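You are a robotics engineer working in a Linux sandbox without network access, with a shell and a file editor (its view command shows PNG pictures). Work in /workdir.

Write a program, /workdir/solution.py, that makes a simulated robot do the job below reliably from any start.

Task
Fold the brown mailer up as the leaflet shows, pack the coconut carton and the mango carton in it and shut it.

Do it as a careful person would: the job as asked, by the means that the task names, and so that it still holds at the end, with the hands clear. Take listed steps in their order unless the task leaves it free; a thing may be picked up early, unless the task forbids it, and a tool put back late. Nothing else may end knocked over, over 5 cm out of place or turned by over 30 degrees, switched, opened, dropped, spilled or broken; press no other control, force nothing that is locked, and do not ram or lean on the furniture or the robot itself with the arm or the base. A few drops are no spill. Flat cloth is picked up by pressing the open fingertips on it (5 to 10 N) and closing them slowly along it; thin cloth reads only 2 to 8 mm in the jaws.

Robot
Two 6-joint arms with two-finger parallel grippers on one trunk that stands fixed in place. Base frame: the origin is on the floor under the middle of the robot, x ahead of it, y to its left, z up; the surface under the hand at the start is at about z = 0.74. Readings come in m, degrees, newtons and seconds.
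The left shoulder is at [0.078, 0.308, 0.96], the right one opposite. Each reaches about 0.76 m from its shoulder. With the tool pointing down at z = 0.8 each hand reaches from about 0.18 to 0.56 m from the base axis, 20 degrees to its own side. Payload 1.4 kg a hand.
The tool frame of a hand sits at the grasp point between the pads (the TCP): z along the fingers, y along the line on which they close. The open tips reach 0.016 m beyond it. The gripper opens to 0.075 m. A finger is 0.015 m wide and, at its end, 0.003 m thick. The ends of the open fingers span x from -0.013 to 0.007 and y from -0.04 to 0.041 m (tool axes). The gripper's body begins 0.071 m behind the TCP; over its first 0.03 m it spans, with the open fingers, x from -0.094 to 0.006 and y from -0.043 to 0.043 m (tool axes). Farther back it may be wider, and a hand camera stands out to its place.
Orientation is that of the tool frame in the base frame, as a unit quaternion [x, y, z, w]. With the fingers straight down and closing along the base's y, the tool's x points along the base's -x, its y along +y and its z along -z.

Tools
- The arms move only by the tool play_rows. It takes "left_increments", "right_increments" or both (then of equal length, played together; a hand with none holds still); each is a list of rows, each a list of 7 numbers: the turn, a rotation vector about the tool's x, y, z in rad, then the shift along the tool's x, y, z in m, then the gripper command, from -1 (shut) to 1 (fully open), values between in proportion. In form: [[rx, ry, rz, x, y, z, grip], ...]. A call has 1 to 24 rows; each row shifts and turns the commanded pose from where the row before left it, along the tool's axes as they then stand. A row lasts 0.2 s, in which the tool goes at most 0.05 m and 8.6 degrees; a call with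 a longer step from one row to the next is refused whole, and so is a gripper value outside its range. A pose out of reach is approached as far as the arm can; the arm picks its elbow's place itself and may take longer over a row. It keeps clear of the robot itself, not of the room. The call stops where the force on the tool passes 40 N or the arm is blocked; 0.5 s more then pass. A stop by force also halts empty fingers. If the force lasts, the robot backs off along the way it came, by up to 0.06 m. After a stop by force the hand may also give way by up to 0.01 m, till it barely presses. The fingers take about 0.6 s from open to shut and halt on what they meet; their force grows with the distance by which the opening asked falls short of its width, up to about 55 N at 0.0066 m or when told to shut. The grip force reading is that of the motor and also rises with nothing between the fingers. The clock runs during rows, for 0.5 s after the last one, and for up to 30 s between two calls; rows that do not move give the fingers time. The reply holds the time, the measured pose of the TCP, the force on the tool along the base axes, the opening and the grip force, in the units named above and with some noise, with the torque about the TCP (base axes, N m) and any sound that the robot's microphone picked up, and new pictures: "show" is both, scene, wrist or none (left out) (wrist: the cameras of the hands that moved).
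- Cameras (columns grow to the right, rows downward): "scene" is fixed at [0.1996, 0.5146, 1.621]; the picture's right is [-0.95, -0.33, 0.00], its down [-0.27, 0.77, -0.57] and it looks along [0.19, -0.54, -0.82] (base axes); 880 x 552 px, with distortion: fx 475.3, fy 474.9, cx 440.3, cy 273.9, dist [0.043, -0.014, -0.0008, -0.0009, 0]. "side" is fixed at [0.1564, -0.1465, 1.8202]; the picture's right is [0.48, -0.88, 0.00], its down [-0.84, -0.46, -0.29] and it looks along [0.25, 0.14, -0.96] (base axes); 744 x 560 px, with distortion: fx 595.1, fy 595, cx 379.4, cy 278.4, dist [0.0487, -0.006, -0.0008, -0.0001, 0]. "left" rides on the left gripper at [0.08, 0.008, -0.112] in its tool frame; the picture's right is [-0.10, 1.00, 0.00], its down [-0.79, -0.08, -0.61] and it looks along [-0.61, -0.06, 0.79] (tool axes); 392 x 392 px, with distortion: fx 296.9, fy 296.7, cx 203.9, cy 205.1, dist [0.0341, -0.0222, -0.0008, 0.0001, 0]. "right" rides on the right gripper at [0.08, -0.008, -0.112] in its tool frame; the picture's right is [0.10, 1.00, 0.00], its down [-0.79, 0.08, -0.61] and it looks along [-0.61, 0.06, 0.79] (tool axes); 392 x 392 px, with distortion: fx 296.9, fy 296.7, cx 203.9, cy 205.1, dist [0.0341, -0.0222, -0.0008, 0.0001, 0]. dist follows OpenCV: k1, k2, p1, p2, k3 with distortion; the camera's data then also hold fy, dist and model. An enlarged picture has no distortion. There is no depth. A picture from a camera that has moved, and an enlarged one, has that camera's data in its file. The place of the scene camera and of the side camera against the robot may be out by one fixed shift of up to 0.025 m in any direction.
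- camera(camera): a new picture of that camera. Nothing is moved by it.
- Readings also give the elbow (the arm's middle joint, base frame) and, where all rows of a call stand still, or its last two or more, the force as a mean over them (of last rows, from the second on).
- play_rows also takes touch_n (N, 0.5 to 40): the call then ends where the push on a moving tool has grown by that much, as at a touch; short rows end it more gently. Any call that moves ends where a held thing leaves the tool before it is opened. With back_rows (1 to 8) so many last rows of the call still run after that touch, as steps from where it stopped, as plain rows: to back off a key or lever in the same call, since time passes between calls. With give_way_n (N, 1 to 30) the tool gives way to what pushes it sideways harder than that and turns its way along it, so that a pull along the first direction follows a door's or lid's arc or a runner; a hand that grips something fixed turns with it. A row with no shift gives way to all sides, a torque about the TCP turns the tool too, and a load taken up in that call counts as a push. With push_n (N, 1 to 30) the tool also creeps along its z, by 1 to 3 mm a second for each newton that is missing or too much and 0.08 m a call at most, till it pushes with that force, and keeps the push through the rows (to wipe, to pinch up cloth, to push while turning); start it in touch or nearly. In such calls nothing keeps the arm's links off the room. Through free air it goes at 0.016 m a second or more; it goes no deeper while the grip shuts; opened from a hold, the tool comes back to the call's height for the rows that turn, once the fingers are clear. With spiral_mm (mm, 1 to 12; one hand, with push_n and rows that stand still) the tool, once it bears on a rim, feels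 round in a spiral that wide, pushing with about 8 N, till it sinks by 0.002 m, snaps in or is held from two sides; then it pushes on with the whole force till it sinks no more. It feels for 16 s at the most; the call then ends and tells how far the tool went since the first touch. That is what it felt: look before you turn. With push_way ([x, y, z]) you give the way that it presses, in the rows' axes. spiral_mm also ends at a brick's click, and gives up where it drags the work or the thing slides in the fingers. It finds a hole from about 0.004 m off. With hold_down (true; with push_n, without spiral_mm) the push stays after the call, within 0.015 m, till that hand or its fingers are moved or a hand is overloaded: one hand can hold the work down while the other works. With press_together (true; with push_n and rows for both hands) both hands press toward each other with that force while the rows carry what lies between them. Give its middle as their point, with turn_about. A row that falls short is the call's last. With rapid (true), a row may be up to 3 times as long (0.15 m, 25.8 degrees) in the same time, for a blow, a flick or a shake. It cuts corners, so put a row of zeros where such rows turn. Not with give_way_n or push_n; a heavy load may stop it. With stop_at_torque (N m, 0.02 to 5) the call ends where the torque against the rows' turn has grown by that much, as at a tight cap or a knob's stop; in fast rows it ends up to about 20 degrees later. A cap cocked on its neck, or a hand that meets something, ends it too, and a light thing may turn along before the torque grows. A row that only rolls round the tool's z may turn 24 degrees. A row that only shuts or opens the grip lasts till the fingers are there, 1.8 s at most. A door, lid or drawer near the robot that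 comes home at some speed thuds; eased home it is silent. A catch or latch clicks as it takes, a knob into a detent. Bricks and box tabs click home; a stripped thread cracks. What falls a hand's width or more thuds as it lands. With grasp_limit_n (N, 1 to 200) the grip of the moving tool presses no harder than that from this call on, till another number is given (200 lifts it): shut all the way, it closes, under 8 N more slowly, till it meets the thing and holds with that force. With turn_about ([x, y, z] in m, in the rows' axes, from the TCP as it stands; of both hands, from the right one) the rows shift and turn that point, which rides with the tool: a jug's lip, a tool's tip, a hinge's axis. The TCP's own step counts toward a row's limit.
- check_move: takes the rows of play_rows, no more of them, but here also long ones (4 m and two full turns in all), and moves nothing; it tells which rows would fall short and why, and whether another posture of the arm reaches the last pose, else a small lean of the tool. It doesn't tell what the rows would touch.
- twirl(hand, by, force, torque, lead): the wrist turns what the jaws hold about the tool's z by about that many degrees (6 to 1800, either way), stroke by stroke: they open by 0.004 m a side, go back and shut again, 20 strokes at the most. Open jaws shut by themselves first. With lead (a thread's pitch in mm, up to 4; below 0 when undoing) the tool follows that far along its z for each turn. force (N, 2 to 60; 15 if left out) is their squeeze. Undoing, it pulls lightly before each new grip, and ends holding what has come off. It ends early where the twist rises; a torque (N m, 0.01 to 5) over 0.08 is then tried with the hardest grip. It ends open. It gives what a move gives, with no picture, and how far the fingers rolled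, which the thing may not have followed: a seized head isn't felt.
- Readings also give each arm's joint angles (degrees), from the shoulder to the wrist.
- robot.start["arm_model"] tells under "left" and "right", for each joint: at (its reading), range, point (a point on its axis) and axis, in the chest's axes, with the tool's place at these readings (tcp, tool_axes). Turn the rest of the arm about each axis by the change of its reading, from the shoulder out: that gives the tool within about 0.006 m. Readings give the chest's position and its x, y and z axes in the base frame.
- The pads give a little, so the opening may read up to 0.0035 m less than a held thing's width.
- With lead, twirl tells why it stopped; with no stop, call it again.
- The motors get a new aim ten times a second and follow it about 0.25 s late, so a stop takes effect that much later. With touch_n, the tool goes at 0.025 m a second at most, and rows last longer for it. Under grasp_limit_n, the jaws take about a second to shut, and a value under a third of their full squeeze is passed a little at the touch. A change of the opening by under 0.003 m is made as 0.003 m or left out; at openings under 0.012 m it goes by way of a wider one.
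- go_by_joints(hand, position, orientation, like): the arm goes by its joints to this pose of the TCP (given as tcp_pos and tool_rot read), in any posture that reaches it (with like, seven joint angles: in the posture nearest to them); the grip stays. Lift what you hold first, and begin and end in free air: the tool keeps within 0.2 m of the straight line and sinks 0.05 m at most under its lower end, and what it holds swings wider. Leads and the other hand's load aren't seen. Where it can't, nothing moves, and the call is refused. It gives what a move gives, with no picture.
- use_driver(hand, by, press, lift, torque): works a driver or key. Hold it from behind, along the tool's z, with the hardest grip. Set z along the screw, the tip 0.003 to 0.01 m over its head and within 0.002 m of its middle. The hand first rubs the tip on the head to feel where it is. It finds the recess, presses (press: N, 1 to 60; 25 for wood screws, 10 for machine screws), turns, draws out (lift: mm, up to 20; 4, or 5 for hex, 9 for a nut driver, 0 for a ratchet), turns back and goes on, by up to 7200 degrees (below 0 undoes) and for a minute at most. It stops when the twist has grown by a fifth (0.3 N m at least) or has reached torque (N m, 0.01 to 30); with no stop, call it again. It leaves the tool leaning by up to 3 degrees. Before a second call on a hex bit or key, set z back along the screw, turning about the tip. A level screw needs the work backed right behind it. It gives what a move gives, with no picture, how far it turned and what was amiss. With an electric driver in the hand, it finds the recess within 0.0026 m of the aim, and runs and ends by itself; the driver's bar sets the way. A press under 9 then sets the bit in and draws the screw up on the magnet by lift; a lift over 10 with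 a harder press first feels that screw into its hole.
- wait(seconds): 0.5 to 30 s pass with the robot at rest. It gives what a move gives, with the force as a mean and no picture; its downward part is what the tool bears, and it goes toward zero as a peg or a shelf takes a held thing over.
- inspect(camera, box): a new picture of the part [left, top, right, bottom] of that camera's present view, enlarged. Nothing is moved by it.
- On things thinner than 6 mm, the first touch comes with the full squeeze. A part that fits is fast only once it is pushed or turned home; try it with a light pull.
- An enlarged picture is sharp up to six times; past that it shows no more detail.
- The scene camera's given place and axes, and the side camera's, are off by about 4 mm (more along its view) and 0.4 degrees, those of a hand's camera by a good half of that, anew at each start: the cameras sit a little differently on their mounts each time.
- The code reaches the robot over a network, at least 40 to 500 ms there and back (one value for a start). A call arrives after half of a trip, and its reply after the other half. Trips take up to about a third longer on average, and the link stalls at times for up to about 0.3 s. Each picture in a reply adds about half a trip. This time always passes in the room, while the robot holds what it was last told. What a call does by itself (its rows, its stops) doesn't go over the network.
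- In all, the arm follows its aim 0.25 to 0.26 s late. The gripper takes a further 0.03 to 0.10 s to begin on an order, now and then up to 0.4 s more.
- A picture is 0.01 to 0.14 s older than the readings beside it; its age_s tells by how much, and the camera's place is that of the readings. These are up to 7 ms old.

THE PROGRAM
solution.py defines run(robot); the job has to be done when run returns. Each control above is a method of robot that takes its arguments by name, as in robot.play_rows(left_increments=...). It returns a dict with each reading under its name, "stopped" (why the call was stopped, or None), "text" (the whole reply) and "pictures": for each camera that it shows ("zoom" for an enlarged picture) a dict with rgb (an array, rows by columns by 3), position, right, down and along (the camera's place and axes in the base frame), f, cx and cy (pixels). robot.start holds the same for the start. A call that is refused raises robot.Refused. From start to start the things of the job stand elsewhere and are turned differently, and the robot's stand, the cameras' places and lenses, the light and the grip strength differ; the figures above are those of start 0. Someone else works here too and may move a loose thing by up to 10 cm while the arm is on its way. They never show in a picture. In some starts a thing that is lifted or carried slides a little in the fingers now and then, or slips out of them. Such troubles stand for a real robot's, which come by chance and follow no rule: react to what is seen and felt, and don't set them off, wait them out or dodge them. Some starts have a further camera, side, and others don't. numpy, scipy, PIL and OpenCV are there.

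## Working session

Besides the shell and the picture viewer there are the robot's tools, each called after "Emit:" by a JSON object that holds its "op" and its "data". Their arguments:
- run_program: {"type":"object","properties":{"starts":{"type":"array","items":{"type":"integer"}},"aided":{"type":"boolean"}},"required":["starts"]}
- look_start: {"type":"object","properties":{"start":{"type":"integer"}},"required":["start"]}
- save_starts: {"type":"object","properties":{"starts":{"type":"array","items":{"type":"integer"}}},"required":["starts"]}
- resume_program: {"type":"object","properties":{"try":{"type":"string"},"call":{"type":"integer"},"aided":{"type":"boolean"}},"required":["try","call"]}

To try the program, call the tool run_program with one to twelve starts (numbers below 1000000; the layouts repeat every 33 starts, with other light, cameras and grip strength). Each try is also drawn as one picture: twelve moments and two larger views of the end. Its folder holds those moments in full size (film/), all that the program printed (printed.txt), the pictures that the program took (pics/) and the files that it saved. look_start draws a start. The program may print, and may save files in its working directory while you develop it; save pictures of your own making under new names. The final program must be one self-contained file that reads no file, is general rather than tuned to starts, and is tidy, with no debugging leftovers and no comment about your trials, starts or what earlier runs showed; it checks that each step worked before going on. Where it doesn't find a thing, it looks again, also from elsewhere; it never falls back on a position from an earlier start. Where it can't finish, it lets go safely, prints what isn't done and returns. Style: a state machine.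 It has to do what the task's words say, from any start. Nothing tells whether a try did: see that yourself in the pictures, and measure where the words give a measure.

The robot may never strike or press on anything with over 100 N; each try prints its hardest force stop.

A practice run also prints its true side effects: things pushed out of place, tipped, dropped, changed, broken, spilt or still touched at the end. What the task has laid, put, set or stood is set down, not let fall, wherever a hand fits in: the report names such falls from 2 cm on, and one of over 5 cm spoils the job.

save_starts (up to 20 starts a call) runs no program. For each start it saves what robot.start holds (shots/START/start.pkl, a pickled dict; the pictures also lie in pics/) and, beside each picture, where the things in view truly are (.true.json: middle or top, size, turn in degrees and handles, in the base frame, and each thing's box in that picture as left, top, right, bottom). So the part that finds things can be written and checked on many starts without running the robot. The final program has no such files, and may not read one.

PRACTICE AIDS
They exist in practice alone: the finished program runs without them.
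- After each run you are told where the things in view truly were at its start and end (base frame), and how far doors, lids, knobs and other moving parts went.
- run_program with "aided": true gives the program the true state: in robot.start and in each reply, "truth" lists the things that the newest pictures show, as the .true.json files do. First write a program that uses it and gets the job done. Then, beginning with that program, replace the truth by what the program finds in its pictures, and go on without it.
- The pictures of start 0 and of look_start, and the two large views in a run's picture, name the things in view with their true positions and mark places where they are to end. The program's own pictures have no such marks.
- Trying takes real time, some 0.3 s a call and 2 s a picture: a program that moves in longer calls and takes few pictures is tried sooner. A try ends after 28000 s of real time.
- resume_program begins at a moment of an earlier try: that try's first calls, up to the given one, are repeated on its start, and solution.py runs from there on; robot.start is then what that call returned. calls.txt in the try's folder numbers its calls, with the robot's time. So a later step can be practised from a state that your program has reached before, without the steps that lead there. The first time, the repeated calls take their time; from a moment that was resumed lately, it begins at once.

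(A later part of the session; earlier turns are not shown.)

```bash
cd /workdir && cat src/e_job.py
```

```text
# ---------------------------------------------------------------- the job

ROLL_AXES, ROLL_V = attitude(270, 45, 270), 23.0    # the hand leans clear of the upright lid
JAW_ROOT = np.array([6.5, 0.0, -73.0])              # where the jaws cross, from the fingertips
# Where and how a hand bears on the mailer's floor while the other folds: u, v, lean, way of the lean.
FRONT_HOLD = (22, 28, 22, 0)
SIDE_HOLDS = {1: (55, 28, 10, 0), -1: (50, -28, 16, 270)}
SEAT_OPENINGS = (10.0, 9.0, 11.0, 10.0, 8.0, 12.0)     # of jaws that bring a rolled wall's tabs over their slots
WALL_LOOKS = ((45, -15, 125, 0, 0, 0), (140, -20, 125, 0, 0, 0))    # down on a side wall's inside, and its outside
BESIDE_BOX = (260, -20, 8)      # where a hand holds a carton that lies clear of the box
WORK_X = 368.0      # where both hands reach all of the mailer once its front wall is up
# A side's creases with its tabs in their slots, and sprung back after it has been rolled in.
SQUARE = {"outer": 90.0, "rim": 90.0, "inner": 90.0, "front ear": 90.0, "back ear": 90.0}
SPRUNG = {"outer": 50.0, "rim": 50.0, "inner": 60.0}


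class Job(Bench):
    """The steps of the work. A side is 1 for the right and -1 for the left, of the robot and of the mailer."""

    def __init__(self, robot):
        super().__init__(robot)
        self.holds, self.attempt, self.laid = {}, 0, None

    # ---- holding the mailer

    def withdraw(self, side, opening):
        """Eases off, opens, and backs a hand out of the mailer to wait beside it."""
        hand, _ = self.hands(side)
        pose = hand.arm.target()._replace(strain=hand.arm.strain / 4)
        if np.linalg.norm(self.box.local(pose.tip)[:2]) < 260:
            with suppress(Blocked):
                hand.arm.follow([pose], step=6)
                hand.arm.grip(max(opening, pose.opening), grasp_limit_n=200)
            with suppress(Blocked):
                hand.arm.shift(np.clip(190 - pose.tip[2], 60, 100) * unit(UP - pose.axes[:, 2]), step=15)
        self.lift(hand.arm)
        hand.look_from(BOX_LOOKS[0])

    def let_go(self, *sides):
        for side in sides:
            if side in self.holds:
                self.withdraw(side, SPAN if self.holds.pop(side) in ("back ear", "side wall", "front wall") else 0.0)

    def recover(self):
        """After a mishap: puts back what a hand carries, and gets both hands clear."""
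        if self.load:
            with suppress(Failed):
                self.put_back()
        for side in sorted((1, -1), key=lambda side: side in self.holds):
            with suppress(Failed):
                if side in self.holds:
                    self.let_go(side)
                elif self.angles:
                    self.withdraw(side, OPEN if self.load else SPAN)
                else:
                    self.aside(self.hands(side)[0].arm)
        self.load = None

    def changes_hold(self, side, hold):
        """Tells whether a hand has yet to take this hold; if so, all others are given up."""
        if self.holds.get(side) == hold and not (self.attempt and self.hands(side)[0].arm.adrift):
            return False
        self.let_go(1, -1)
        self.holds[side] = hold
        return True

    def hold_floor(self, side, spot):
        if self.changes_hold(side, spot):
            self.hands(side)[0].press(*spot[:2], attitude(270, *spot[2:]))
            self.look(-side, {("front ear", -side): None} if self.angles else {})

    def hold_side_wall(self, side):
        if self.changes_hold(side, "side wall"):
            hand, _ = self.hands(side)
            over = hand.pose([SIDE_U - RIM / 2, ROLL_V, 30], ROLL_AXES, SPAN)
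            hand.arrive([over.moved(hand.vector([0, -30, 85])), over], 2.0)
            self.bear_on_side(hand, 8, 14, 14)
            hand.arm.grip(0, 3, grasp_limit_n=25)
            self.look(-side, {})

    def hold_front_wall(self, side, force=16.0):
        """Grips the front wall near one end and bears down on it."""
        if self.changes_hold(side, "front wall"):
            self.look(side, {})
            hand, _ = self.hands(side)
            grip = hand.pose([42, -WALL_V, 45], attitude(0, 45, 0), 34)
            hand.arrive([grip.moved(hand.vector([50, 0, 70])), grip.moved(hand.vector([24, 0, 28]))])
            hand.arm.follow([grip], step=8, rest=1)
            hand.arm.grip(0, 4, grasp_limit_n=200)
            hand.arm.follow([hand.arm.exerting(grip._replace(opening=0), -force * UP)], step=4, rest=2)
            self.look(-side, {})

    def hold_rim(self, side, force=18.0):
        """Bears down on a side wall's top, clear of the lid's way."""
        if self.changes_hold(side, "rim"):
            self.look(side, {})
            hand, _ = self.hands(side)
            axes, spot = attitude(270, 35, 0), np.array([SIDE_U - 2, -12, SIDE + CARD])
            hand.go([150, -20, 150], axes)
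            hand.come_down(spot + 8 * UP, axes, over=120)
            level = hand.feel(spot, axes)
            if level < spot[2] - 4:
                raise Failed("the fingertips missed the side wall's top")
            hand.arm.follow([hand.pose([*spot[:2], level], axes, force=-0.8 * force * UP)], step=4)
            hand.arm.hold_down(force)
            self.look(-side, {("lid", 0): None, ("tuck", 0): None})

    # ---- the front wall and the ears

    def start_front_wall(self):
        """Peels up the right front ear and lifts the front wall by it."""
        self.hold_floor(-1, FRONT_HOLD)
        hand, _ = self.hands(1)

        def pose(angle, opening, radius=26):
            ear = FRONT_WALL.beside(angle, 38, EAR_U)
            return hand.pose(ear.at(radius, 52), ear.astride(52, FRONT_WALL.along(angle)), opening)

        hand.raise_ear(FRONT_WALL.beside(0, 26, EAR_U), self.angle("front ear", 1))
        hand.arm.follow([pose(0, 12)], step=5)
        hand.arm.follow([pose(0, 0)], rest=3)
        hand.arm.follow([pose(angle, 0) for angle in arc(0, 36 + 4 * self.attempt, 4)], rest=5)
        hand.arm.follow([pose(angle, 0) for angle in arc(36, 17, 6)] + [pose(17, 24)] * 2 + [pose(17, 24, 75)], step=12)
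        hand.rise(70)

    def flatten_front_ear(self):
        """Presses the bent ear flat again, near its foot, where that leaves the wall standing."""
        self.hold_floor(-1, FRONT_HOLD)
        hand, _ = self.hands(1)
        ear, now = FRONT_WALL.beside(self.angle("front"), 13, EAR_U), self.angle("front ear", 1)
        hand.come_down(ear.at(42, max(45, now + 20)), PEEL_AXES, over=70)
        hand.go(ear.at(42, 0, 4), PEEL_AXES, step=5, rest=12)
        hand.rise(70)

    def bend_front_wall(self):
        """Pushes the front wall over with one finger's pad, so far that it will come back to upright."""
        self.hold_floor(-1, FRONT_HOLD)
        hand, _ = self.hands(1)
        crease, now = Crease([24, -WALL_V, HINGE_Z], -BACK, UP), self.angle("front")
        over = min(170, 152 + self.attempt * (now > 72) * np.clip((89.5 - now) / 0.75, 2, 14))

        def pose(angle, load=1.0, clear=0.0):
            axes = spin(RIGHT, 14) @ attitude(0, 36, 0)
            tip = crease.at(WALL, angle, 1) - 10 * crease.along(76) if angle < 76 else crease.at(WALL - 10, angle, 1)
            force = 4.5 * crease.along(angle + 90) - np.interp(angle, (40, 76), (2, 0)) * crease.along(angle)
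            tip[2] = max(tip[2], 5.5)
            return hand.pose(tip - clear * BACK, axes, np.interp(angle, (30, 90), (50, 30)), crease.out, load * force)

        start = pose(now, 0, 10)
        hand.arrive([start.moved((100 - start.tip[2]) * UP), start.moved(8 * UP)], 2.0)
        hand.arm.follow([start], step=4)
        for part in np.array_split(arc(now, over), 5):
            hand.arm.follow([pose(angle) for angle in part], step=6)
        self.link.call("wait", seconds=7)
        hand.arm.follow([pose(angle, np.interp(angle, (over * 0.7, over), (0, 1)))
                         for angle in arc(over, over * 0.5)], step=8)
        hand.arm.shift(hand.vector([25, -4, 50]))

    def draw_nearer(self):
        """Slides the mailer toward the robot, now that its front wall no longer needs the table under it."""
        if self.box.x > WORK_X + 14:
            self.let_go(1, -1)
            way = np.linspace(0, 1, 7)[:, None] * [WORK_X - self.box.x, -self.box.y]
            self.drag([self.box.moved(*each) for each in way], {self.hands(1)[0].arm: 10 * BACK})
            self.box = self.box.moved(*way[-1])
            self.look(1, {})
        if self.box.x > WORK_X + 18:
            raise Failed("the mailer won't slide")

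    def turn_front_ear(self, side):
        """Pushes the ear round near its foot, where that doesn't tip the wall, far enough that it will stay."""
        self.hold_floor(-side, SIDE_HOLDS[side])
        hand, _ = self.hands(side)
        ear, first = FRONT_WALL.beside(self.angle("front") - 2, 8, EAR_U), max(self.angle("front ear", side) - 48, -68)
        over = 150 + 6 * self.attempt

        def pose(angle, load=0.0):
            axes = attitude(np.interp(angle, (30, 150), (205, 250)), 17,
                            np.interp(angle, (0, 90, 150), (295, 355, 385)))
            tip = ear.at(39, angle, np.interp(angle, (0, 70), (4.5, 7.5)))
            return hand.pose([*tip[:2], np.interp(angle, (60, 150), (9, 7))], axes, force=load * ear.along(angle + 90))

        hand.arrive([pose(first).moved(80 * UP), pose(first)], 2.0)
        for part in np.array_split(arc(first + 10, over), 6):
            hand.arm.follow([pose(angle, 2.2) for angle in part], step=8)
        self.link.call("wait", seconds=6)
        hand.arm.follow([pose(angle) for angle in arc(over - 10, 72, 15)], step=12)
        hand.rise(85)

    def turn_back_ear(self, side):
        """Turns the ear over like a page, far enough that it will stay upright."""
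        self.hold_floor(-side, SIDE_HOLDS[side])
        hand, _ = self.hands(side)
        ear = BACK_WALL.beside(0, 30, EAR_U)

        def pose(angle, load):
            axes = attitude(270, np.interp(angle, (52, 85), (38, 12)), 0)
            return hand.pose(ear.at(44, angle, 1.3), axes, SPAN, RIGHT, load * ear.along(angle + 90))

        hand.raise_ear(ear, self.angle("back ear", side))
        hand.arm.follow([pose(angle, 1.8) for angle in arc(56, 150 + 4 * self.attempt)], step=8, rest=2)
        self.link.call("wait", seconds=6)
        hand.arm.follow([pose(angle, 0) for angle in arc(140, 80, 15)], step=12)
        hand.rise(70)

    # ---- the back wall and the side walls

    def bend_side(self, side, over=80.0):
        """Peels up a side strip and swings it nearly upright, so that it stays half up."""
        if side > 0:
            self.hold_floor(-1, SIDE_HOLDS[1])
        else:
            self.hold_side_wall(1)
        hand, _ = self.hands(side)
        outer, rim, inner = (self.angle(name, side) for name in ("outer", "rim", "inner"))

        def pose(outer, inner, load):
            flap = inner_wall(outer, inner / 3, np.interp(outer, (10, 50), (-5, -14)))
            lean = np.interp(outer + inner, (52, 100), (38, 8))
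            axes = spin(RIGHT, np.interp(outer, (10, 45), (0, 28))) @ attitude(270, lean, 0)
            return hand.pose(flap.at(46, outer + inner, 1.3), axes, SPAN, RIGHT, load * flap.along(outer + inner + 90))

        if outer + rim + inner > 20:
            hand.straddle(inner_wall(outer, rim, -5), INNER, outer + rim + inner, 26)
        else:
            hand.peel(inner_wall(0, 0, -5), INNER, 22, 45 + 2 * self.attempt)
            hand.scoop(inner_wall(0, 0, -5), INNER, 26)
        hand.arm.stroke([pose(each, np.interp(each, (4, 20), (28, 35)), 1.0)
                         for each in arc(max(outer, 4), over, 6)], 5, 10)
        self.link.call("wait", seconds=6)
        hand.arm.follow([pose(each, np.interp(each, (40, over), (8, 30)), 0)
                         for each in arc(over - 6, 36, 10)], step=15)
        hand.rise(140)

    def raise_back_wall(self):
        """The left hand turns the back wall up by its ear, with new grips on the way, and keeps hold of it."""
        if self.holds.get(-1) == "back ear":
            return
        self.hold_floor(1, SIDE_HOLDS[-1])
        hand, _ = self.hands(-1)

        def pose(angle, lean, opening=0.0, ear=76.0, lift=0.0, press=0.0):
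            point = BACK_WALL.beside(angle, 40, EAR_U).at(31 + lift, ear)
            axes = spin(BACK_WALL.along(angle), 90 - ear) @ attitude(270, lean, 270)
            return hand.pose(point, axes, opening, force=-press * UP)

        def turn(start, end, lean):
            hand.arrive([pose(start, lean + 8, 46, 88, 55), pose(start, lean, 46, 88)], 2.0)
            hand.arm.follow([pose(start, lean, opening) for opening in (14, 0)], step=4, rest=4, grasp_limit_n=200)
            hand.arm.stroke([pose(angle, angle - start + lean) for angle in arc(start, end, 4)], 3, 6)

        hand.go([130, 40, 130], attitude(270))
        start = min(self.angle("back"), 70)
        while start < 33:
            end = start + 52
            rest = 0.63 * (end - 16)
            turn(start, end, 2)
            self.link.call("wait", seconds=6)
            hand.arm.follow([pose(angle, angle - start + 2) for angle in arc(end, rest + 3)], step=8)
            hand.arm.follow([pose(rest + 3, rest - start + 5, 46, ear) for ear in (76, 88)])
            start = rest
        turn(start, 89, start - 37)
        hand.arm.follow([pose(89, 52, press=6)], step=4, rest=2)
        self.holds[-1], self.angles["back ear", -1] = "back ear", 76.0
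        self.let_go(1)

    def nudge_front_wall(self):
        """Pushes the front wall upright from outside, as far as its ears let it."""
        hand, _ = self.hands(1)
        crease, axes = Crease([72, -WALL_V, HINGE_Z], -BACK, UP), attitude(215, 17, 330)
        hand.come_down(crease.at(52, 62), axes, over=110)
        hand.arm.follow([hand.pose(crease.at(52, angle, 4.5), axes, force=2 * BACK)
                         for angle in arc(70, 95 + 4 * self.attempt)], step=5, rest=3)
        hand.arm.follow([hand.pose(crease.at(52, 72, 4.5), axes)], step=6)
        hand.rise(110)

    def square_back_wall(self):
        """Turns the hand that holds the back wall about the wall's crease till the wall stands upright."""
        if self.holds.get(-1) != "back ear":
            raise Failed("the back wall isn't held")
        arm = self.hands(-1)[0].arm
        for _ in range(3):
            if abs(self.angle("back") - 88.5) < 2:
                return
            turn, hinge = spin(self.box.axes[:, 0], 88.5 - self.angle("back")), self.box.world(BACK_WALL.point)
            tip, axes = arm.target()[:2]
            arm.follow([Pose(hinge + turn @ (tip - hinge), turn @ axes, 0.0, arm.strain)], step=4, rest=2)
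            self.look(1, {("back", 0): 88.5})
        if abs(self.angle("back") - 88.5) > 4:
            raise Failed("the back wall won't stand upright")

    def roll_side(self, side):
        """One finger carries the inner wall over the ears and down; the other meets it outside the outer wall."""
< truncated lines 296-372 >
... face, level in ((-1, SIDE_U - RIM, self.level(name)), (1, SIDE_U, 0.0)):
            for pitch in range(15, 91, 5):
                foot = min(length, (SIDE + CARD - level) / sind(pitch)) * cosd(pitch)
                yield (face + way * (foot - (length * cosd(pitch) - height * sind(pitch)) / 2),
                       {"pitch": -way * pitch, "level": level})

    def find_at_wall(self, name, hand):
        """Looks down on a hand's side wall for a carton: its frame, its angles, and how well they fit the pictures."""
        shape, yaw, views, found = CARTONS[name], azimuth_of(hand.vector(RIGHT)), [], []
        for place in WALL_LOOKS:
            hand.look_from(place)
            views.append(self.view(hand.arm.name))
        for u, lie in self.lies_at_wall(name):
            frame = Frame(*self.box.world(hand.mirror * [u, 0, 0])[:2], yaw)
            for reach, turns in ((45, range(-30, 31, 10)), (12, (-5, 0, 5))):
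                frame, _ = search(views[int(u > SIDE_U - RIM)], shape, lie, frame, reach, turns, 3.0)
            frame, _, agree = fit(views, shape, frame, lie, 6.0, (12, 8, 5, 3), share=0.2)
            found.append((frame, lie, agree * shape.fills(views, frame, lie)))
        return max(found, key=lambda each: each[2])

    def retrieve(self, name, hand, carton, lie):
        """Takes a carton that has slipped at the box and lays it flat: in its middle, or on the table beside it."""
        u, v, _ = hand.mirror * self.box.local(carton.origin)
        turn, pitch = hand.arm.side * wrap(carton.yaw - azimuth_of(hand.vector(RIGHT))), lie["pitch"]
        inside, table = u < SIDE_U - RIM and lie["level"] < SIDE, hand.pose(BESIDE_BOX, attitude(0))
        if inside:
            # Only in the box's middle does the wrist of an upright hand pass the tuck flap.
            u, tilt = (u, 13) if pitch else (0, 0)
            axes, opening, v, goal = attitude(np.clip(turn, -12, 12), tilt, 270), 62, np.clip(v, -11, 8), (0, -2)
        else:
            axes, opening, goal = attitude(turn, np.clip(-pitch, 20, 35), turn), OPEN, BESIDE_BOX
        grip = hand.pose([u, v, CARTONS[name].middle(lie) - 2.5], axes, opening)
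        hand.arrive([grip.moved((125 - grip.tip[2]) * UP), grip.moved(20 * UP)], 2.0)
        self.pick(Load(name, hand.arm, table), grip)
        self.carry(grip._replace(opening=0).moved(6 * UP), 6)
        # Its lower end comes down first, at its final place, and the carton swivels flat between the pads.
        short = np.sign(pitch) * Carton.SIZE[0] / 2 * (1 - cosd(pitch))
        self.carry(hand.pose([goal[0] - short, goal[1], grip.tip[2] + 6], axes), 10)
        if inside:
            self.lay_in(hand)
        else:
            self.set_down(table)
            self.cartons[name] = Frame(*table.tip[:2], self.box.yaw)

    def lay_in(self, hand):
        """Sets the carton down in the middle of the box, and backs out."""
        name, _, taken = self.load
        self.set_down(hand.pose([0, -1, self.level(name) + taken.tip[2]], attitude(0)), 55)
        self.laid, self.cartons[name] = name, self.box
        hand.go([0, -6, 110], attitude(0), 55, step=15)

    def pack(self, name):
        """Carries a carton low to the box, over its wall, and sets it down in the middle."""
        self.laid = None
        if self.attempt and np.linalg.norm(self.cartons[name].origin - self.box.origin) < 200:
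            hand, _ = self.hands(self.carrier)
            carton, lie, likeness = self.find_at_wall(name, hand)
            if likeness > 0.38:
                self.retrieve(name, hand, carton, lie)
            if self.laid:
                return
            self.lift(hand.arm)
            hand.look_from(BOX_LOOKS[0])
        if self.grasp_of(self.cartons[name], UPRIGHT_GRASP)[0] < 3:
            self.put_aside(name, MAILER.rim(self.box, self.angles))
        self.take(name, UPRIGHT_GRASP)
        _, arm, taken = self.load
        hand, _ = self.hands(arm.side)
        self.carry(taken._replace(opening=0).moved(32 * UP), 12)
        for place in ([270, -25, 40], [180, -20, 40], [176, -18, 94], [60, -8, 94], [0, -2, 94]):
            self.carry(hand.pose(place, attitude(0)))
            arm.learn()
        self.lay_in(hand)

    def is_packed(self, name):
        """Tells whether enough of a carton's colour, against that of the wall, shows in the box's mouth."""
        side, shares = self.carrier, []
        u, v = np.mgrid[-80:81:4, -48:49:4]
        grids = np.stack([u, v, 0 * u + WALL], -1), np.stack([0 * u + side * SIDE_U, v, WALL / 2 + u / 3.5], -1)
        for view in self.look(side, {}):
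            mouth, wall = (view.sample(view.likeness[name], view.camera.project(self.box.world(grid)))
                           for grid in grids)
            shares.append((mouth > np.median(wall) + 0.6).mean())
        return np.mean(shares) > 0.05 and (self.laid == name or self.attempt > 2)

    # ---- the lid

    def fold_wing(self, side):
        """One finger pushes the wing round low down, where the lid stands firm; the jaws then pinch it to the lid."""
        self.hold_front_wall(-side)
        if self.attempt:
            self.look(side, {("wing", side): None, ("lid", 0): None})
        hand, _ = self.hands(side)
        axes, lid, now = attitude(0, 66, 0), self.angle("lid"), self.angle("wing", side)
        gap = 19 - (now > 60) * np.clip(0.9 * (88 - now), 3, 11)

        def pose(angle, load=0.0, opening=56.0):
            wing = LID_HINGE.beside(lid + 1.5 * load * cosd(angle), np.interp(angle, (50, 110), (44, 60)), WING_U)
            return hand.pose(wing.at(41, angle, 3), axes, opening, -BACK, load * wing.along(angle + 90))

        start = pose(min(now, 85) - 42)
        hand.arrive([start.moved(hand.vector([50, 0, 25])), start], 2.0)
        hand.arm.stroke([pose(angle, 2.5) for angle in arc(min(now, 85) - 20, 115)], 4, 8)
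        pinch = LID_HINGE.at(60, lid) + [46, 1.3 - gap / 2, 0]
        hand.arm.follow([hand.pose(pinch + [6, 0, 0], axes, 48), hand.pose(pinch, axes, gap)], step=4, rest=3)
        self.link.call("wait", seconds=6)
        hand.arm.follow([hand.pose(pinch + [4, -4, 0], axes, 50), pose(112), pose(85),
                         pose(85).moved(hand.vector([60, 0, 15]))], step=8)

    def fold_tuck(self):
        """Takes the tuck flap by its corner and turns it forward, while the lid gives way backward."""
        self.hold_front_wall(-1)
        hand, _ = self.hands(1)
        first, last = np.array([self.angle("lid"), self.angle("tuck")]), np.array([-28, 110 + 8 * self.attempt])

        def pose(lid, tuck, opening=0.0, back=0.0, load=0.0):
            axes = spin(RIGHT, lid + tuck) @ attitude(0, 33, 0)
            tip = tuck_flap(lid, 30).at(24, lid + tuck) - back * axes[:, 2]
            return hand.pose(tip, axes, opening, force=-load * LID_HINGE.along(lid + 90))

        hand.go([170, 0, 230], attitude(0, 40, 0), 50)
        hand.arrive([pose(*first, 50, 65), pose(*first, 50)], 2.0)
        hand.arm.grip(0, 4, grasp_limit_n=200)
        hand.arm.stroke([pose(*each, load=2) for each in np.linspace(first, last, 17)[1:]], 4, 8)
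        self.link.call("wait", seconds=6)
        hand.arm.follow([pose(-10, 62), pose(-10, 62, 40)], step=8, rest=2)
        hand.arm.follow([pose(-10, 62, 40, 70)])

    def lower_lid(self):
        """Draws the lid down by its corner, pinches the tuck flap in and leads it behind the front wall."""
        self.hold_rim(-1)
        hand, _ = self.hands(1)
        now, bent = min(self.angle("lid"), 52), np.clip(self.angle("tuck"), 35, 90)

        def load(lid, tuck):
            return (np.interp(tuck, (76, 112), (0, 4.5)) * LID_HINGE.along(lid + tuck + 90)
                    + 2 * LID_HINGE.along(lid + 90))

        def pinch(lid, tuck, radius, pitch):
            """Astride the lid's corner: one fingertip so far out on the tuck flap, the other on the lid."""
            axes = spin(RIGHT, pitch) @ attitude(0, 16, 0)
            front, across, normal = tuck_flap(lid, 0).at(radius, lid + tuck, 2), -axes[:, 1], LID_HINGE.along(lid + 90)
            opening = (LID_HINGE.at(0, lid, 3) - front) @ normal / (across @ normal)
            return hand.pose(front + opening * across, axes, min(OPEN, opening), BACK, load(lid, tuck))

        def release(lid):
            """The one fingertip stays on the lid; the other keeps above the front wall, and leaves the flap to it."""
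            axes = spin(RIGHT, np.interp(lid, (62, 80), (28, 0))) @ attitude(0, 16, 0)
            return hand.pose(LID_HINGE.at(66, lid, 3), axes, np.interp(lid, (70, 80), (49.5, 70)), BACK,
                             load(lid, np.interp(lid, (69, 76), (112, 76))))

        start = pinch(now, bent, 17, np.interp(now, (0, 45), (18, 0)))._replace(strain=np.zeros(6))
        hand.go([150, -20, 240], attitude(0, 35, 0), 30)
        hand.arrive([start.moved(45 * UP), start.moved(10 * UP)], 2.0)
        for way in ([pinch(lid, 76, 17, np.interp(lid, (0, 45), (18, 0))) for lid in arc(now, 46, 4)],
                    [pinch(46, 82, radius, 0) for radius in arc(17, 42, 4)],
                    [pinch(46, tuck, 42, (tuck - 82) / 2.6) for tuck in arc(82, 114 + 3 * self.attempt, 4)],
                    [pinch(lid, 114 + 3 * self.attempt, 42, lid - 34) for lid in arc(46, 62, 3)]
                    + [release(lid) for lid in arc(64, 89, 2)]):
            hand.arm.stroke(way, max(3, len(way) // 4), 4)
        self.link.call("wait", seconds=4)
        hand.rise(150)

    def lid_is_down(self, least):
        """Tells whether the lid has come down to an angle, with its tuck flap behind the front wall."""
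        expected = max(least, 70.0)
        self.look(1, {("lid", 0): expected, ("tuck", 0): 173 - expected})
        lid = self.angle("lid")
        _, v, z = tuck_flap(lid, 0).at(TUCK, lid + min(self.angle("tuck"), 120))
        leeway = np.interp(lid, (68, 84), (3.5, 14))    # a flap outside the wall would stand far off it under a low lid
        return lid > least and z < WALL + 2 and v > -WALL_V - leeway

    def press_lid(self):
        """Presses the lid home near its front edge."""
        self.hold_rim(-1)
        hand, _ = self.hands(1)
        axes, top = attitude(0, 16, 0), SIDE + 90.5 / np.tan(np.radians(max(self.angle("lid"), 55)))
        hand.come_down([0, -34, top + 12], axes, over=top + 35)
        hand.arm.stroke([hand.pose([0, -34, height], axes, force=-(2 + 4 * self.attempt) * UP)
                         for height in arc(max(top, 72) + 4, 67, 3)], 3, 4, rest=2)
        self.link.call("wait", seconds=4)
        hand.rise(130)

    def step_back(self):
        self.let_go(1, -1)
        self.link.call("wait", seconds=5)


# ---------------------------------------------------------------- the state machine

class State(NamedTuple):
    """A step, its check, how often it may be tried, and the state that follows a miss if that is another."""
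    act: Callable
    check: Callable = None
    tries: int = 3
    after_miss: str = None


def shows(side, moved, low, high, give=0.0):
    """A check: a hand looks at the creases just moved, and finds the first of them between two angles."""
    def check(job):
        job.look(side, moved)
        slack = give * job.attempt
        return low - slack <= job.angles[next(iter(moved))] <= high + slack
    return check


def ear_states(side, name):
    return {
        f"turn in the {name} front ear": State(
            partial(Job.turn_front_ear, side=side),
            shows(side, {("front ear", side): 90, ("front", 0): None}, 74, 125, 4), 4),
        f"turn up the {name} back ear": State(
            partial(Job.turn_back_ear, side=side), shows(side, {("back ear", side): 88}, 76, 115, 4), 4)}


def strip_state(side):
    return State(partial(Job.bend_side, side=side),
                 shows(side, {("outer", side): 42, ("inner", side): 12, ("rim", side): 6}, 27, 70, 2), 4)


def wing_state(side):
    return State(partial(Job.fold_wing, side=side), shows(side, {("wing", side): 89}, 81, 118, 2), 4)


STATES = {
    "find the things": State(Job.survey, tries=4),
    "lay out the blank": State(Job.lay_out, tries=8),
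    "measure the blank": State(Job.measure, None, 4, "lay out the blank"),
    "lift the front wall": State(Job.start_front_wall, shows(1, {("front", 0): 15, ("front ear", 1): 28}, 8, 60), 5),
    "flatten its ear": State(Job.flatten_front_ear, shows(1, {("front ear", 1): 8, ("front", 0): 10}, -30, 19, 5)),
    "bend the front wall": State(
        Job.bend_front_wall, shows(1, {("front", 0): 89, ("front ear", 1): -12}, 87, 105, 1), 4),
    "draw the mailer nearer": State(Job.draw_nearer),
    **ear_states(1, "right"),
    "bend the right side": strip_state(1),
    **ear_states(-1, "left"),
    "raise the back wall": State(Job.raise_back_wall, shows(1, {("back", 0): 88}, 72, 104), 8),
    "square the front wall": State(Job.nudge_front_wall, shows(1, {("front", 0): 90, ("back", 0): None}, 86, 100, 3), 6,
                                   "raise the back wall"),
    "square the back wall": State(Job.square_back_wall, None, 5, "raise the back wall"),
    "roll in the right side": State(
        partial(Job.roll_side, side=1), partial(Job.side_stands, side=1), 3, "raise the back wall"),
    "bend the left side": strip_state(-1),
    "roll in the left side": State(partial(Job.roll_side, side=-1), partial(Job.side_stands, side=-1)),
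    **{f"pack the {name} carton": State(partial(Job.pack, name=name), partial(Job.is_packed, name=name), 6)
       for name in CARTONS},
    "fold the left wing": wing_state(-1),
    "fold the right wing": wing_state(1),
    "fold the tuck flap": State(Job.fold_tuck, shows(1, {("tuck", 0): 58, ("lid", 0): -8}, 42, 90, 3)),
    "lower the lid": State(Job.lower_lid, partial(Job.lid_is_down, least=57), 4),
    "press the lid home": State(Job.press_lid, partial(Job.lid_is_down, least=86.5), 5),
    "step back": State(Job.step_back, partial(Job.lid_is_down, least=84.5), 4, "press the lid home"),
}


def advance(job, name, tries):
    """Runs one state and tells the next; None after the last."""
    state, names, done = STATES[name], list(STATES), False
    job.attempt = tries[name]
    tries[name] += 1
    try:
        state.act(job)
        done = True
    except (Failed, ValueError) as trouble:
        print(f"{name}: {trouble}")
        job.recover()
    try:
        done = state.check(job) if state.check else done
    except (Failed, ValueError) as trouble:
        print(f"{name}: {trouble}")
        job.recover()
        done = False
    return dict(zip(names, names[1:])).get(name) if done else state.after_miss or name


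def finish(job, name, tries):
    while name and tries[name] < STATES[name].tries:
        name = advance(job, name, tries)
    if name:
        job.recover()
        print("Not done:", ", ".join(list(STATES)[list(STATES).index(name):]))
    for arm in job.arms:
        with suppress(Failed):
            job.aside(arm)


def run(robot):
    finish(Job(robot), next(iter(STATES)), Counter())
```

```bash
cd /workdir && ls | head -50; ls -d runs/* 2>/dev/null | tail -5; ls -d */*109* 2>/dev/null | head -20; grep -n "def press" -A32 src/d_bench.py src/c_fold.py src/a_base.py
```

```text
dev
pics
runs
shots
solution.py
src
start0
runs/109_start619980
runs/109_start652792
runs/109_start774900
runs/109_start874087
runs/109_start934287
runs/084_start109
runs/109_start14296
runs/109_start208119
runs/109_start277809
runs/109_start364034
runs/109_start380719
runs/109_start430260
runs/109_start611815
runs/109_start619980
runs/109_start652792
runs/109_start774900
runs/109_start874087
runs/109_start934287
shots/1090
shots/1091
shots/1092
shots/1093
shots/1094
shots/1095
shots/1096
src/c_fold.py:119:    def press(self, u, v, axes, force=23.0):
src/c_fold.py-120-        """Holds the mailer's floor down with the closed fingertips."""
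src/c_fold.py-121-        self.come_down([u, v, 14], axes)
src/c_fold.py-122-        level = self.feel([u, v, CARD], axes)
src/c_fold.py-123-        self.arm.follow([self.pose([u, v, level], axes, force=-0.8 * force * UP)], step=4)
src/c_fold.py-124-        self.arm.hold_down(force)
src/c_fold.py-125-
src/c_fold.py-126-    def peel(self, crease, length, push, height):
src/c_fold.py-127-        """Bends a flap up off the table by the friction of one finger's pad, pressed against its edge."""
src/c_fold.py-128-        way = [(length + 3, 0), (length - 15, 0)]
src/c_fold.py-129-        way += [(np.sqrt(length ** 2 - lift ** 2) - push, lift) for lift in (1, 3, 5, 7, *np.arange(9, height + 1, 3))]
src/c_fold.py-130-        self.go(crease.at(length - 10, 0, -100), PEEL_AXES, SPAN, step=40)
src/c_fold.py-131-        for beyond, depth in ((7, 1.5), (11, 3.5), (11, 0.5)):
src/c_fold.py-132-            self.come_down(crease.at(length + beyond, 0, -10), PEEL_AXES, SPAN, crease.out, over=40)
src/c_fold.py-133-            level = self.feel(crease.at(length + beyond, 0, HINGE_Z), PEEL_AXES, SPAN, crease.out) - HINGE_Z - depth
src/c_fold.py-134-            poses = [self.pose(crease.at(radius, 0, -level - lift), PEEL_AXES, SPAN, crease.out)
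src/c_fold.py-135-                     for radius, lift in way]
src/c_fold.py-136-            self.arm.follow(poses, step=4, rest=4)
src/c_fold.py-137-            if (self.arm.pose().tip - poses[-1].tip) @ self.vector(crease.out) > 7:
src/c_fold.py-138-                return
src/c_fold.py-139-
src/c_fold.py-140-    def under(self, crease, radius, angle, behind):
src/c_fold.py-141-        """The open hand astride a flap, with its lower finger so far behind it."""
src/c_fold.py-142-        return self.pose(crease.at(radius, angle, behind), crease.astride(max(angle, 52), -BACK), SPAN, crease.out)
src/c_fold.py-143-
src/c_fold.py-144-    def scoop(self, crease, length, angle):
src/c_fold.py-145-        """Gets one finger under a flap that stands a little open, and swings it up between the jaws."""
src/c_fold.py-146-        axes = crease.astride(min(angle, 52), -BACK)
src/c_fold.py-147-        self.go(crease.at(length + 14, 0, -18), self.axes(), SPAN, crease.out, step=12)
src/c_fold.py-148-        self.come_down(crease.at(length + 8, 0, -10), axes, SPAN, crease.out, over=12)
src/c_fold.py-149-        level = self.feel(crease.at(length + 8, 0, 0), axes, SPAN, crease.out) - HINGE_Z
src/c_fold.py-150-        level += 1.5 + self.arm.force()[2] / 12     # under a load, the hand reads lower than it is
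src/c_fold.py-151-        way = [self.pose(crease.at(length + beyond, 0, -level), axes, SPAN, crease.out) for beyond in (8, 4, -12)]
```

```bash
cd /workdir && sed -n 60,330p src/a_base.py
```

```text
    return rotation(unit(axis) * np.radians(angle))


def heading(azimuth):
    return np.array([cosd(azimuth), sind(azimuth), 0.0])


def azimuth_of(vector):
    return np.degrees(np.arctan2(vector[1], vector[0]))


def attitude(camera, lean=0.0, toward=0.0):
    """Tool axes: fingers down with the hand's camera at one azimuth, then leant toward another."""
    x = heading(camera)
    upright = np.stack([x, np.cross(-UP, x), -UP], axis=1)
    return spin(heading(toward + 90), lean) @ upright


class Frame:
    """A place on the table and a turn about the vertical."""

    def __init__(self, x, y, yaw):
        self.x, self.y, self.yaw = float(x), float(y), float(wrap(yaw))
        self.origin = np.array([self.x, self.y, 0.0])
        self.axes = spin(UP, yaw)

    def world(self, points):
        return self.origin + np.asarray(points, float) @ self.axes.T

    def local(self, points):
        return (np.asarray(points, float) - self.origin) @ self.axes

    def moved(self, x, y, yaw=0.0):
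        return Frame(self.x + x, self.y + y, self.yaw + yaw)


# ---------------------------------------------------------------- arms

JOINT_RANGE = np.array([[-148, 173], [-88, 118], [2, 175], [-88, 88], [2, 178], [-118, 118]], float)
JOINT_FRICTION = np.radians([0.1, 0.2, 0.15, 0.5, 0.35, 0.5])
JOINT_STIFFNESS = np.array([350, 500, 500, 17, 11, 8.0])    # N m per rad
STIFFNESS = 1.8         # N per mm that a hand is commanded into the table
LINK_MASS = (1.0, 0.9, 0.45, 0.35, 0.7)
LENS = np.array([80.0, 0.0, -128.0])    # hand camera from the fingertips, tool axes
# Spread of the unknowns in an arm's error model: joint offsets, sag of four joints under
# their load, shift and tilt of the arm's mount, turn and shift of the camera's mount.
ARM_SPREAD = np.array([0.05] * 6 + [0.002, 0.002, 0.015, 0.02] + [10, 6, 5] + [0.012] * 2
                      + [0.006] * 3 + [2.0] * 3)
ARM_TERMS = 15
HAND_CORNERS = np.array([(x, y, z) for x, y, z in ((6, 46, -78), (-94, 46, -78), (-94, 46, -117), (104, 22, -124),
                                                   (104, 22, -154), (76, 22, -124)) for y in (y, -y)], float)
SLAB_CORNER = np.array([165.0, 132.0])      # front and top of the slab that carries the arms
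WEIGHTS = np.array([200, 200, 200, 1, 1, 1])    # of a pose's turn against its shift


def shoulder_of(side):
    return np.array([60.0, -300.0 * side, 220.0])


def posture(side, tip, axes):
    """The joints (point, axis) of an arm that holds this pose, and its room to the nearest limit."""
    upper, fore = 264.0, 252.2
    base = shoulder_of(side)
    along = axes[:, 2]
    wrist = tip - axes @ [44.0, 0.0, 165.7 + FINGER]
    azimuth = azimuth_of(wrist - base)
    out, across = heading(azimuth), heading(azimuth + 90)

    def ray(angle):
        return out * sind(angle) + UP * cosd(angle)

    pitch = np.degrees(np.arctan2(along @ out, along[2])) % 360
    zero_x = np.cross(across, ray(pitch))
    roll = np.degrees(np.arctan2(axes[:, 0] @ np.cross(along, zero_x), axes[:, 0] @ zero_x))
    shoulder, knuckle = base + 20 * out, wrist - 74 * ray(pitch)
    span = knuckle - shoulder
    reach = np.linalg.norm(span)
    bend = np.degrees(np.arccos(np.clip((reach ** 2 - upper ** 2 - fore ** 2) / (2 * upper * fore), -1, 1)))
    lift = np.degrees(np.arctan2(span @ out, span[2]) - np.arctan2(fore * sind(bend), upper + fore * cosd(bend)))
    angles = np.array([azimuth * side, lift, bend + 13.8, pitch - lift - bend - 13.8,
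                       np.degrees(np.arccos(np.clip(along @ across, -1, 1))), roll])
    room = min((angles - JOINT_RANGE[:, 0]).min(), (JOINT_RANGE[:, 1] - angles).min(),
               (upper + fore - reach) / 2)
    joints = [(base, UP), (shoulder, across), (shoulder + upper * ray(lift), across),
              (knuckle, across), (wrist, ray(pitch - 90)), (wrist, along)]
    return joints, room


def error_terms(side, tip, axes):
    """How each unknown of the error model turns (rad) and shifts the hand at its fingertips."""
    joints, _ = posture(side, tip, axes)

    def twist(point, axis):
        return np.r_[axis, np.cross(axis, tip - point)]

    points = [point for point, _ in joints[1:5]]
    centres = [(a + b) / 2 for a, b in zip(points, points[1:])] + [points[3], points[3] + 70 * axes[:, 2]]
    terms = [twist(*joint) for joint in joints]
    for j in range(1, 5):
        point, axis = joints[j]
        load = sum(np.cross(c - point, -9.8e-3 * m * UP) @ axis
                   for m, c in list(zip(LINK_MASS, centres))[j - 1:])
        terms.append(terms[j] * load)
    terms += [np.r_[0, 0, 0, e] for e in np.eye(3)]
    terms += [twist(joints[0][0], e) for e in np.eye(3)[:2]]
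    terms += [twist(tip + axes @ LENS, e) for e in axes.T]
    terms += [np.r_[0, 0, 0, e] for e in axes.T]
    return np.array(terms).T


def slab_room(tip, axes):
    return ((tip + HAND_CORNERS @ axes.T)[:, ::2] - SLAB_CORNER).max(axis=1).min()


def joint_steps(side, pose, change):
    """The joints' turns that make a small change of a pose; damped, for an arm near full stretch."""
    joints = WEIGHTS[:, None] * error_terms(side, *pose)[:, :6]
    return np.linalg.solve(joints.T @ joints + 50 * np.eye(6), joints.T @ (WEIGHTS * change))


def difference(pose, other):
    """The turn (rad) and shift that take one pose (tip, axes) to another."""
    return np.r_[rotvec(other[1] @ pose[1].T), other[0] - pose[0]]


def displaced(pose, change):
    return pose[0] + change[3:], rotation(change[:3]) @ pose[1]


class Pose(NamedTuple):
    """A hand's fingertips, axes and opening, and how far the load that it exerts bends each joint."""
    tip: np.ndarray
    axes: np.ndarray
    opening: float = 0.0
    strain: np.ndarray = np.zeros(6)

    def moved(self, by):
        return self._replace(tip=self.tip + by)


class Link:
    """The robot, its arms and its latest readings."""

    def __init__(self, robot):
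        self.robot = robot
        self.readings = dict(robot.start)
        self.arms = [Arm(self, "left"), Arm(self, "right")]
        self.clicks = 0

    def call(self, name, **arguments):
        try:
            reply = getattr(self.robot, name)(**arguments)
        except self.robot.Refused as refusal:
            raise Failed(str(refusal)) from refusal
        self.readings.update(reply)
        self.clicks += sum(line.count("click") for line in reply["text"].splitlines() if line.startswith("heard"))
        return reply

    def play(self, rows, **options):
        """Plays each arm's rows together; tells why they fell short, if they did so without a blow."""
        for first in range(0, len(next(iter(rows.values()))), 24):
            reply = self.call("play_rows", **options,
                              **{arm.name + "_increments": each[first:first + 24] for arm, each in rows.items()})
            blocked = reply["stopped"] and "left the tool" not in reply["stopped"]
            if reply["stopped"] or any(arm.name + " hand out of reach" in reply["text"] for arm in rows):
                for arm in self.arms:
                    arm.adrift = True
                    if blocked or arm in rows:
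                        arm.stay()
                if blocked:
                    raise Blocked(reply["stopped"].split("(the")[0])
                return reply["stopped"] or "out of reach"
        return None

    def together(self, ways, step, **options):
        """Takes both arms through their poses in step; where card only slides between the jaws, they go on."""
        for _ in range(4):
            rows = {arm: [] for arm in ways}
            for poses in zip(*ways.values()):
                count = max(arm.row_count(pose, step) for arm, pose in zip(ways, poses))
                for arm, pose in zip(ways, poses):
                    rows[arm] += arm.rows([pose], step, count)
            stop = self.play(rows, **options)
            if not stop or "left the tool" not in stop:
                break
            arm, way = next(iter(ways.items()))
            done = int(np.argmin([np.linalg.norm(difference(pose, arm.pose()) * WEIGHTS) for pose in way]))
            ways = {arm: way[done:] for arm, way in ways.items()}
        return stop


class Arm:
    """One arm, moved by the true place of the point between its fingertips.

    The aim is the pose that it should read. The pose sent leads the aim by what each soft
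    joint loses: a steady part, learnt in free air, its friction, and its strain under a load."""

    def __init__(self, link, name):
        self.link, self.name = link, name
        self.side = 1 if name == "right" else -1
        self.model = np.zeros(len(ARM_SPREAD))
        self.steady, self.friction, self.strain = np.zeros((3, 6))
        self.aim = self.sent = self.reading()
        self.opening, self.adrift = self.gap(), False

    def reading(self):
        axes = Rotation.from_quat(self.link.readings[self.name + "_tool_rot"]).as_matrix()
        tcp = np.array(self.link.readings[self.name + "_tcp_pos"]) * 1000 - TABLE
        return tcp + FINGER * axes[:, 2], axes

    def gap(self):
        return self.link.readings[self.name + "_finger_gap"] * 1000

    def force(self):
        return np.array(self.link.readings[self.name + "_contact_force"])

    def error(self, pose):
        return error_terms(self.side, *pose[:2])[:, :ARM_TERMS] @ self.model[:ARM_TERMS]

    def as_read(self, pose):
        read = pose
        for _ in range(4):
            read = displaced(pose, -self.error(read))
        return read

    def pose(self):
        return Pose(*displaced(self.reading(), self.error(self.reading())), self.gap())

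    def target(self):
        return Pose(*displaced(self.aim, self.error(self.aim)), self.opening)

    def exerting(self, pose, force, at=(0.0, 0.0, 0.0)):
        """The pose with a force exerted at a point of the hand, given in its axes from the fingertips."""
        wrench = np.r_[np.cross(pose.axes @ at, force), force] / 1000
        return pose._replace(strain=wrench @ error_terms(self.side, *pose[:2])[:, :6] / JOINT_STIFFNESS)

    def room(self, pose):
        """How far a pose keeps the joints from their limits and the hand from the robot's slab."""
        read = displaced(pose, -self.error(pose))
        return min(posture(self.side, *read)[1], slab_room(*read))

    def within_reach(self, pose):
        """The pose, drawn in toward the shoulder as far as it has to be."""
        inward = unit((shoulder_of(self.side) - pose.tip) * [1, 1, 0])
        return next((pose.moved(by * inward) for by in range(0, 200, 10)
                     if self.room(pose.moved(by * inward)) > 7), pose)

    def clear_of_slab(self, pose):
        """The pose, tilted about its fingertips as far as the hand has to keep off the robot's slab."""
        if slab_room(*pose[:2]) > 35:
            return pose
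        error = self.error(pose)
        for _ in range(14):
            if min(slab_room(*pose[:2]), slab_room(*displaced(pose, -error))) < 7:
                pose = pose._replace(axes=spin([0, 1, 0], 1) @ pose.axes)
        return pose

    def stay(self):
        """Takes the pose where the arm has stopped as its aim. The robot then keeps only a little of the load."""
        self.aim = self.sent = self.reading()
        bent = np.linalg.norm(error_terms(self.side, *self.aim)[3:, :6] @ self.strain)
        self.strain = self.strain / max(1.0, bent / 10)
        self.steady = -self.friction - self.strain

    def stay_on_line(self, aim, sent, way, beyond=0.0):
        """The robot has ended a move along a line by itself, with its command so far beyond the hand."""
        tip = self.reading()[0]
        self.aim = aim[0] + way * ((tip - aim[0]) @ way), aim[1]
        self.sent = sent[0] + way * ((tip - sent[0]) @ way + beyond), sent[1]
        self.steady = joint_steps(self.side, self.aim, difference(self.aim, self.sent)) - self.friction - self.strain
```

```bash
cd /workdir && sed -n 330,443p src/a_base.py; sed -n 1,118p src/c_fold.py
```

```text
    def lead(self, step):
        self.friction = np.clip(self.friction + 6 * step, -JOINT_FRICTION, JOINT_FRICTION)

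    def miss(self):
        return np.linalg.norm(self.reading()[0] - self.aim[0])

    def correction(self, most):
        """The joints' turns that take the hand toward its aim, by so many mm at most."""
        step = joint_steps(self.side, self.aim, difference(self.reading(), self.aim))
        step *= min(0.85, most / (self.miss() + 1e-6))
        self.lead(step)
        return step

    def anchor(self):
        """Rows only add to the robot's own record of the pose sent. A stop alters that; this sets it outright."""
        tip, axes = self.sent
        with suppress(Failed):
            self.link.call("go_by_joints", hand=self.name,
                           position=((tip - FINGER * axes[:, 2] + TABLE) / 1000).tolist(),
                           orientation=Rotation.from_matrix(axes).as_quat().tolist(),
                           like=list(self.link.readings[self.name + "_joint angles"]))
            self.adrift = False

    def learn(self, most=25.0):
        """In free air, takes what the hand misses its aim by into the steady part of the lead."""
        if self.adrift:
            self.anchor()
        self.steady = self.steady + self.correction(most)

    def row(self, aim):
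        joints = error_terms(self.side, *aim)[:, :6]
        self.lead(joint_steps(self.side, aim, difference(self.aim, aim)))
        change = difference(self.sent, displaced(aim, joints @ (self.steady + self.friction + self.strain)))
        change /= max(1.0, np.linalg.norm(change[:3]) / 0.145, np.linalg.norm(change[3:]) / 47)
        (tip, axes), (next_tip, next_axes) = self.sent, displaced(self.sent, change)
        self.aim, self.sent = aim, (next_tip, next_axes)
        shift = axes.T @ (next_tip - tip - FINGER * (next_axes[:, 2] - axes[:, 2])) / 1000
        grip = np.clip(2 * self.opening / OPEN - 1, -1, 1)
        return [float(value) for value in (*rotvec(axes.T @ next_axes), *shift, grip)]

    def row_count(self, pose, step):
        change, bend = difference(self.target(), pose), pose.strain - self.strain
        size = max(np.linalg.norm(change[3:]) / step, np.linalg.norm(change[:3]) / 0.12,
                   np.abs(bend * [600, 600, 400, 200, 150, 50]).max() / step)
        return int(size + 0.999) or 1

    def rows(self, way, step, count=None):
        """Rows through the poses of a way, at most step mm each."""
        rows = []
        for pose in way:
            last, parts = self.target()._replace(strain=self.strain), count or self.row_count(pose, step)
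            for share in np.arange(1, parts + 1) / parts:
                self.opening = last.opening + share * (pose.opening - last.opening)
                self.strain = last.strain + share * (pose.strain - last.strain)
                rows.append(self.row(self.as_read(displaced(last, share * difference(last, pose)))))
        return rows

    def rest_rows(self, count):
        return [self.row(self.aim) for _ in range(count)]

    def play(self, rows, **options):
        return self.link.play({self: rows}, **options)

    def follow(self, way, step=30.0, rest=0, **options):
        return self.link.together({self: way + way[-1:] * rest}, step, **options)

    def stroke(self, way, parts, step=8.0, **options):
        """Follows a way against a flap, and between its parts makes up for what the hand falls behind."""
        behind = np.zeros(6)
        for part in np.array_split(np.arange(len(way)), min(parts, len(way))):
            if part[0]:
                behind = behind + self.correction(6.0)
            self.follow([way[k]._replace(strain=way[k].strain + behind) for k in part], step, **options)

    def swing(self, pose, step=40.0, rest=1):
        """Goes round the shoulder to a pose, and turns the wrist the way that it can go."""
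        def polar(tip, axes, opening, _):
            x, y, z = tip - shoulder_of(self.side)
            azimuth = azimuth_of((x, y))
            return np.r_[azimuth, np.hypot(x, y), z, opening, rotvec(attitude(azimuth + 180).T @ axes)]

        first, last = polar(*self.target()), polar(*pose)
        parts = int(abs(last - first)[0] / 20 + np.linalg.norm((last - first)[4:]))
        return self.follow([Pose(shoulder_of(self.side) + radius * heading(azimuth) + z * UP,
                                 attitude(azimuth + 180) @ rotation(turn), opening)
                            for azimuth, radius, z, opening, *turn in np.linspace(first, last, parts + 2)[1:-1]]
                           + [pose], step, rest)

    def shift(self, by, **options):
        return self.follow([self.target().moved(by)], **options)

    def grip(self, opening, rest=3, **options):
        """Moves the fingers alone."""
        return self.follow([self.target()._replace(opening=opening, strain=self.strain)], rest=rest, **options)

    def settle(self, within=1.2):
        """Corrects a small miss; a larger one that stays means that something is in the way."""
        steady, least = self.steady.copy(), self.miss()
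        for _ in range(3):
            if self.miss() < within and np.linalg.norm(difference(self.reading(), self.aim)[:3]) < 0.015:
                return
            self.learn(4.0)
            self.play(self.rest_rows(2))
            least = min(least, self.miss())
        if self.miss() > 6 and least > 4:
            self.steady = steady
            raise Blocked(f"something is in the {self.name} hand's way")

    def hold_down(self, force):
        steady = self.steady
        self.play(self.rest_rows(5), push_n=force, hold_down=True, push_way=(-self.sent[1][2]).tolist())
        self.stay_on_line(self.aim, self.sent, -UP, force / STIFFNESS)
        self.steady, self.strain = steady, self.strain + self.steady - steady


# ---------------------------------------------------------------- the mailer's creases

HINGE_Z = CARD / 2
WALL_V, WALL = 56.5, 63.5           # creases of the front and back wall; their height
EAR_U, EAR = 89.5, 53.0             # creases of the ears; their length
SIDE_U, SIDE = 93.2, 63.1           # creases of the outer side walls; their height
RIM, INNER = 6.7, 62.0              # width of a side wall's top; height of the inner wall
LID, TUCK = 109.7, 58.0             # lengths of the lid and its tuck flap
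WING_U = 82.0                       # creases of the lid's wings
RIGHT, BACK = np.eye(3)[:2]
PEEL_AXES, SPAN = attitude(270, 14, 0), 32.0        # of a hand that lifts a flap


class Crease:
    """A fold line: a point on it, the way its flap lies at 0 degrees, and the way it rises."""

    def __init__(self, point, out, rise):
        self.point, self.out, self.rise = (np.array(each, float) for each in (point, out, rise))

    def along(self, angle):
        return self.out * cosd(angle) + self.rise * sind(angle)

    def at(self, radius, angle, behind=0.0):
        """A point so far out on the flap, and so far behind its middle plane."""
        return self.point + radius * self.along(angle) - behind * self.along(angle + 90)

    def beside(self, angle, radius, u):
        """The crease of a flap on this one's side edge."""
        return Crease([u, *self.at(radius, angle)[1:]], RIGHT, self.along(angle + 90))

    def astride(self, angle, camera):
        """Tool axes that point down this flap, with the camera toward one end of the crease."""
        z, x = -self.along(angle), np.cross(self.out, self.rise)
        x = x * np.sign(x @ camera)
        return np.stack([x, np.cross(z, x), z], axis=1)


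FRONT_WALL = Crease([0, -WALL_V, HINGE_Z], -BACK, UP)
BACK_WALL = Crease([0, WALL_V, HINGE_Z], BACK, UP)
OUTER_WALL = Crease([SIDE_U, 0, HINGE_Z], RIGHT, UP)
LID_HINGE = Crease(BACK_WALL.at(62.9, 90), UP, -BACK)


def inner_wall(outer, rim, v):
    """The inner wall's crease, with the outer wall at one angle and its top at another to it."""
    point = OUTER_WALL.at(SIDE, outer) + RIM * OUTER_WALL.along(outer + rim)
    return Crease(point + v * BACK, RIGHT, UP)


def tuck_flap(lid, u):
    """The tuck flap's crease, with the lid so far from upright."""
    return Crease(LID_HINGE.at(LID, lid) + u * RIGHT, UP, -BACK)


def arc(first, last, step=8.0):
    return np.linspace(first, last, int(abs(last - first) / step) + 2)


class Hand:
    """An arm in the mailer's frame, mirrored so that u grows toward that arm's own side."""

    def __init__(self, arm, box):
        self.arm, self.box = arm, box
        self.mirror = np.array([arm.side, 1.0, 1.0])

    def vector(self, direction):
        return self.box.axes @ (self.mirror * direction)

    def pose(self, point, axes, opening=0.0, finger=None, force=None):
        """The pose with the fingertips at a point; with finger, only the one on that side."""
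        x, z = self.vector(axes[:, 0]), self.vector(axes[:, 2])
        y = np.cross(z, x)
        tip = self.box.world(self.mirror * point)
        if finger is not None:
            tip = tip - y * np.sign(y @ self.vector(finger)) * opening / 2
        pose = self.arm.clear_of_slab(Pose(tip, np.stack([x, y, z], axis=1), opening))
        return pose if force is None else self.arm.exerting(pose, self.vector(force))

    def place(self, finger=None):
        """Where the fingertips are; with finger, only the one on that side."""
        tip, axes = self.arm.pose()[:2]
        if finger is not None:
            tip = tip + axes[:, 1] * np.sign(axes[:, 1] @ self.vector(finger)) * self.arm.gap() / 2
        return self.mirror * self.box.local(tip)

    def axes(self):
        x, _, z = (self.mirror[:, None] * (self.box.axes.T @ self.arm.target().axes)).T
        return np.stack([x, np.cross(z, x), z], axis=1)

    def go(self, point, axes, opening=0.0, finger=None, step=30.0, rest=0):
        return self.arm.swing(self.pose(point, axes, opening, finger), step, rest)

    def look_from(self, place):
        self.arm.swing(self.arm.within_reach(self.pose(place[:3], attitude(*place[3:]), OPEN)), 30, 2)
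        if self.arm.adrift or self.arm.miss() > 6:
            self.arm.learn()

    def arrive(self, way, within=1.5):
        """Goes to the first pose in free air, then exactly to the last."""
        self.arm.swing(way[0])
        self.arm.learn()
        self.arm.follow(way[1:], step=20, rest=1)
        self.arm.settle(within)

    def come_down(self, point, axes, opening=0.0, finger=None, over=95.0):
        self.arrive([self.pose([*point[:2], z], axes, opening, finger) for z in (max(over, point[2]), point[2])])

    def rise(self, to=100.0):
        self.arm.shift(UP * max(0.0, to - self.place()[2]))

    def feel(self, point, axes, opening=0.0, finger=None):
        """Sets a fingertip down on what lies flat at a point; tells at what height that is."""
        with suppress(Blocked):
            self.go(np.array(point) - 5 * UP, axes, opening, finger, step=4, rest=2)
        return self.place(finger)[2]
```

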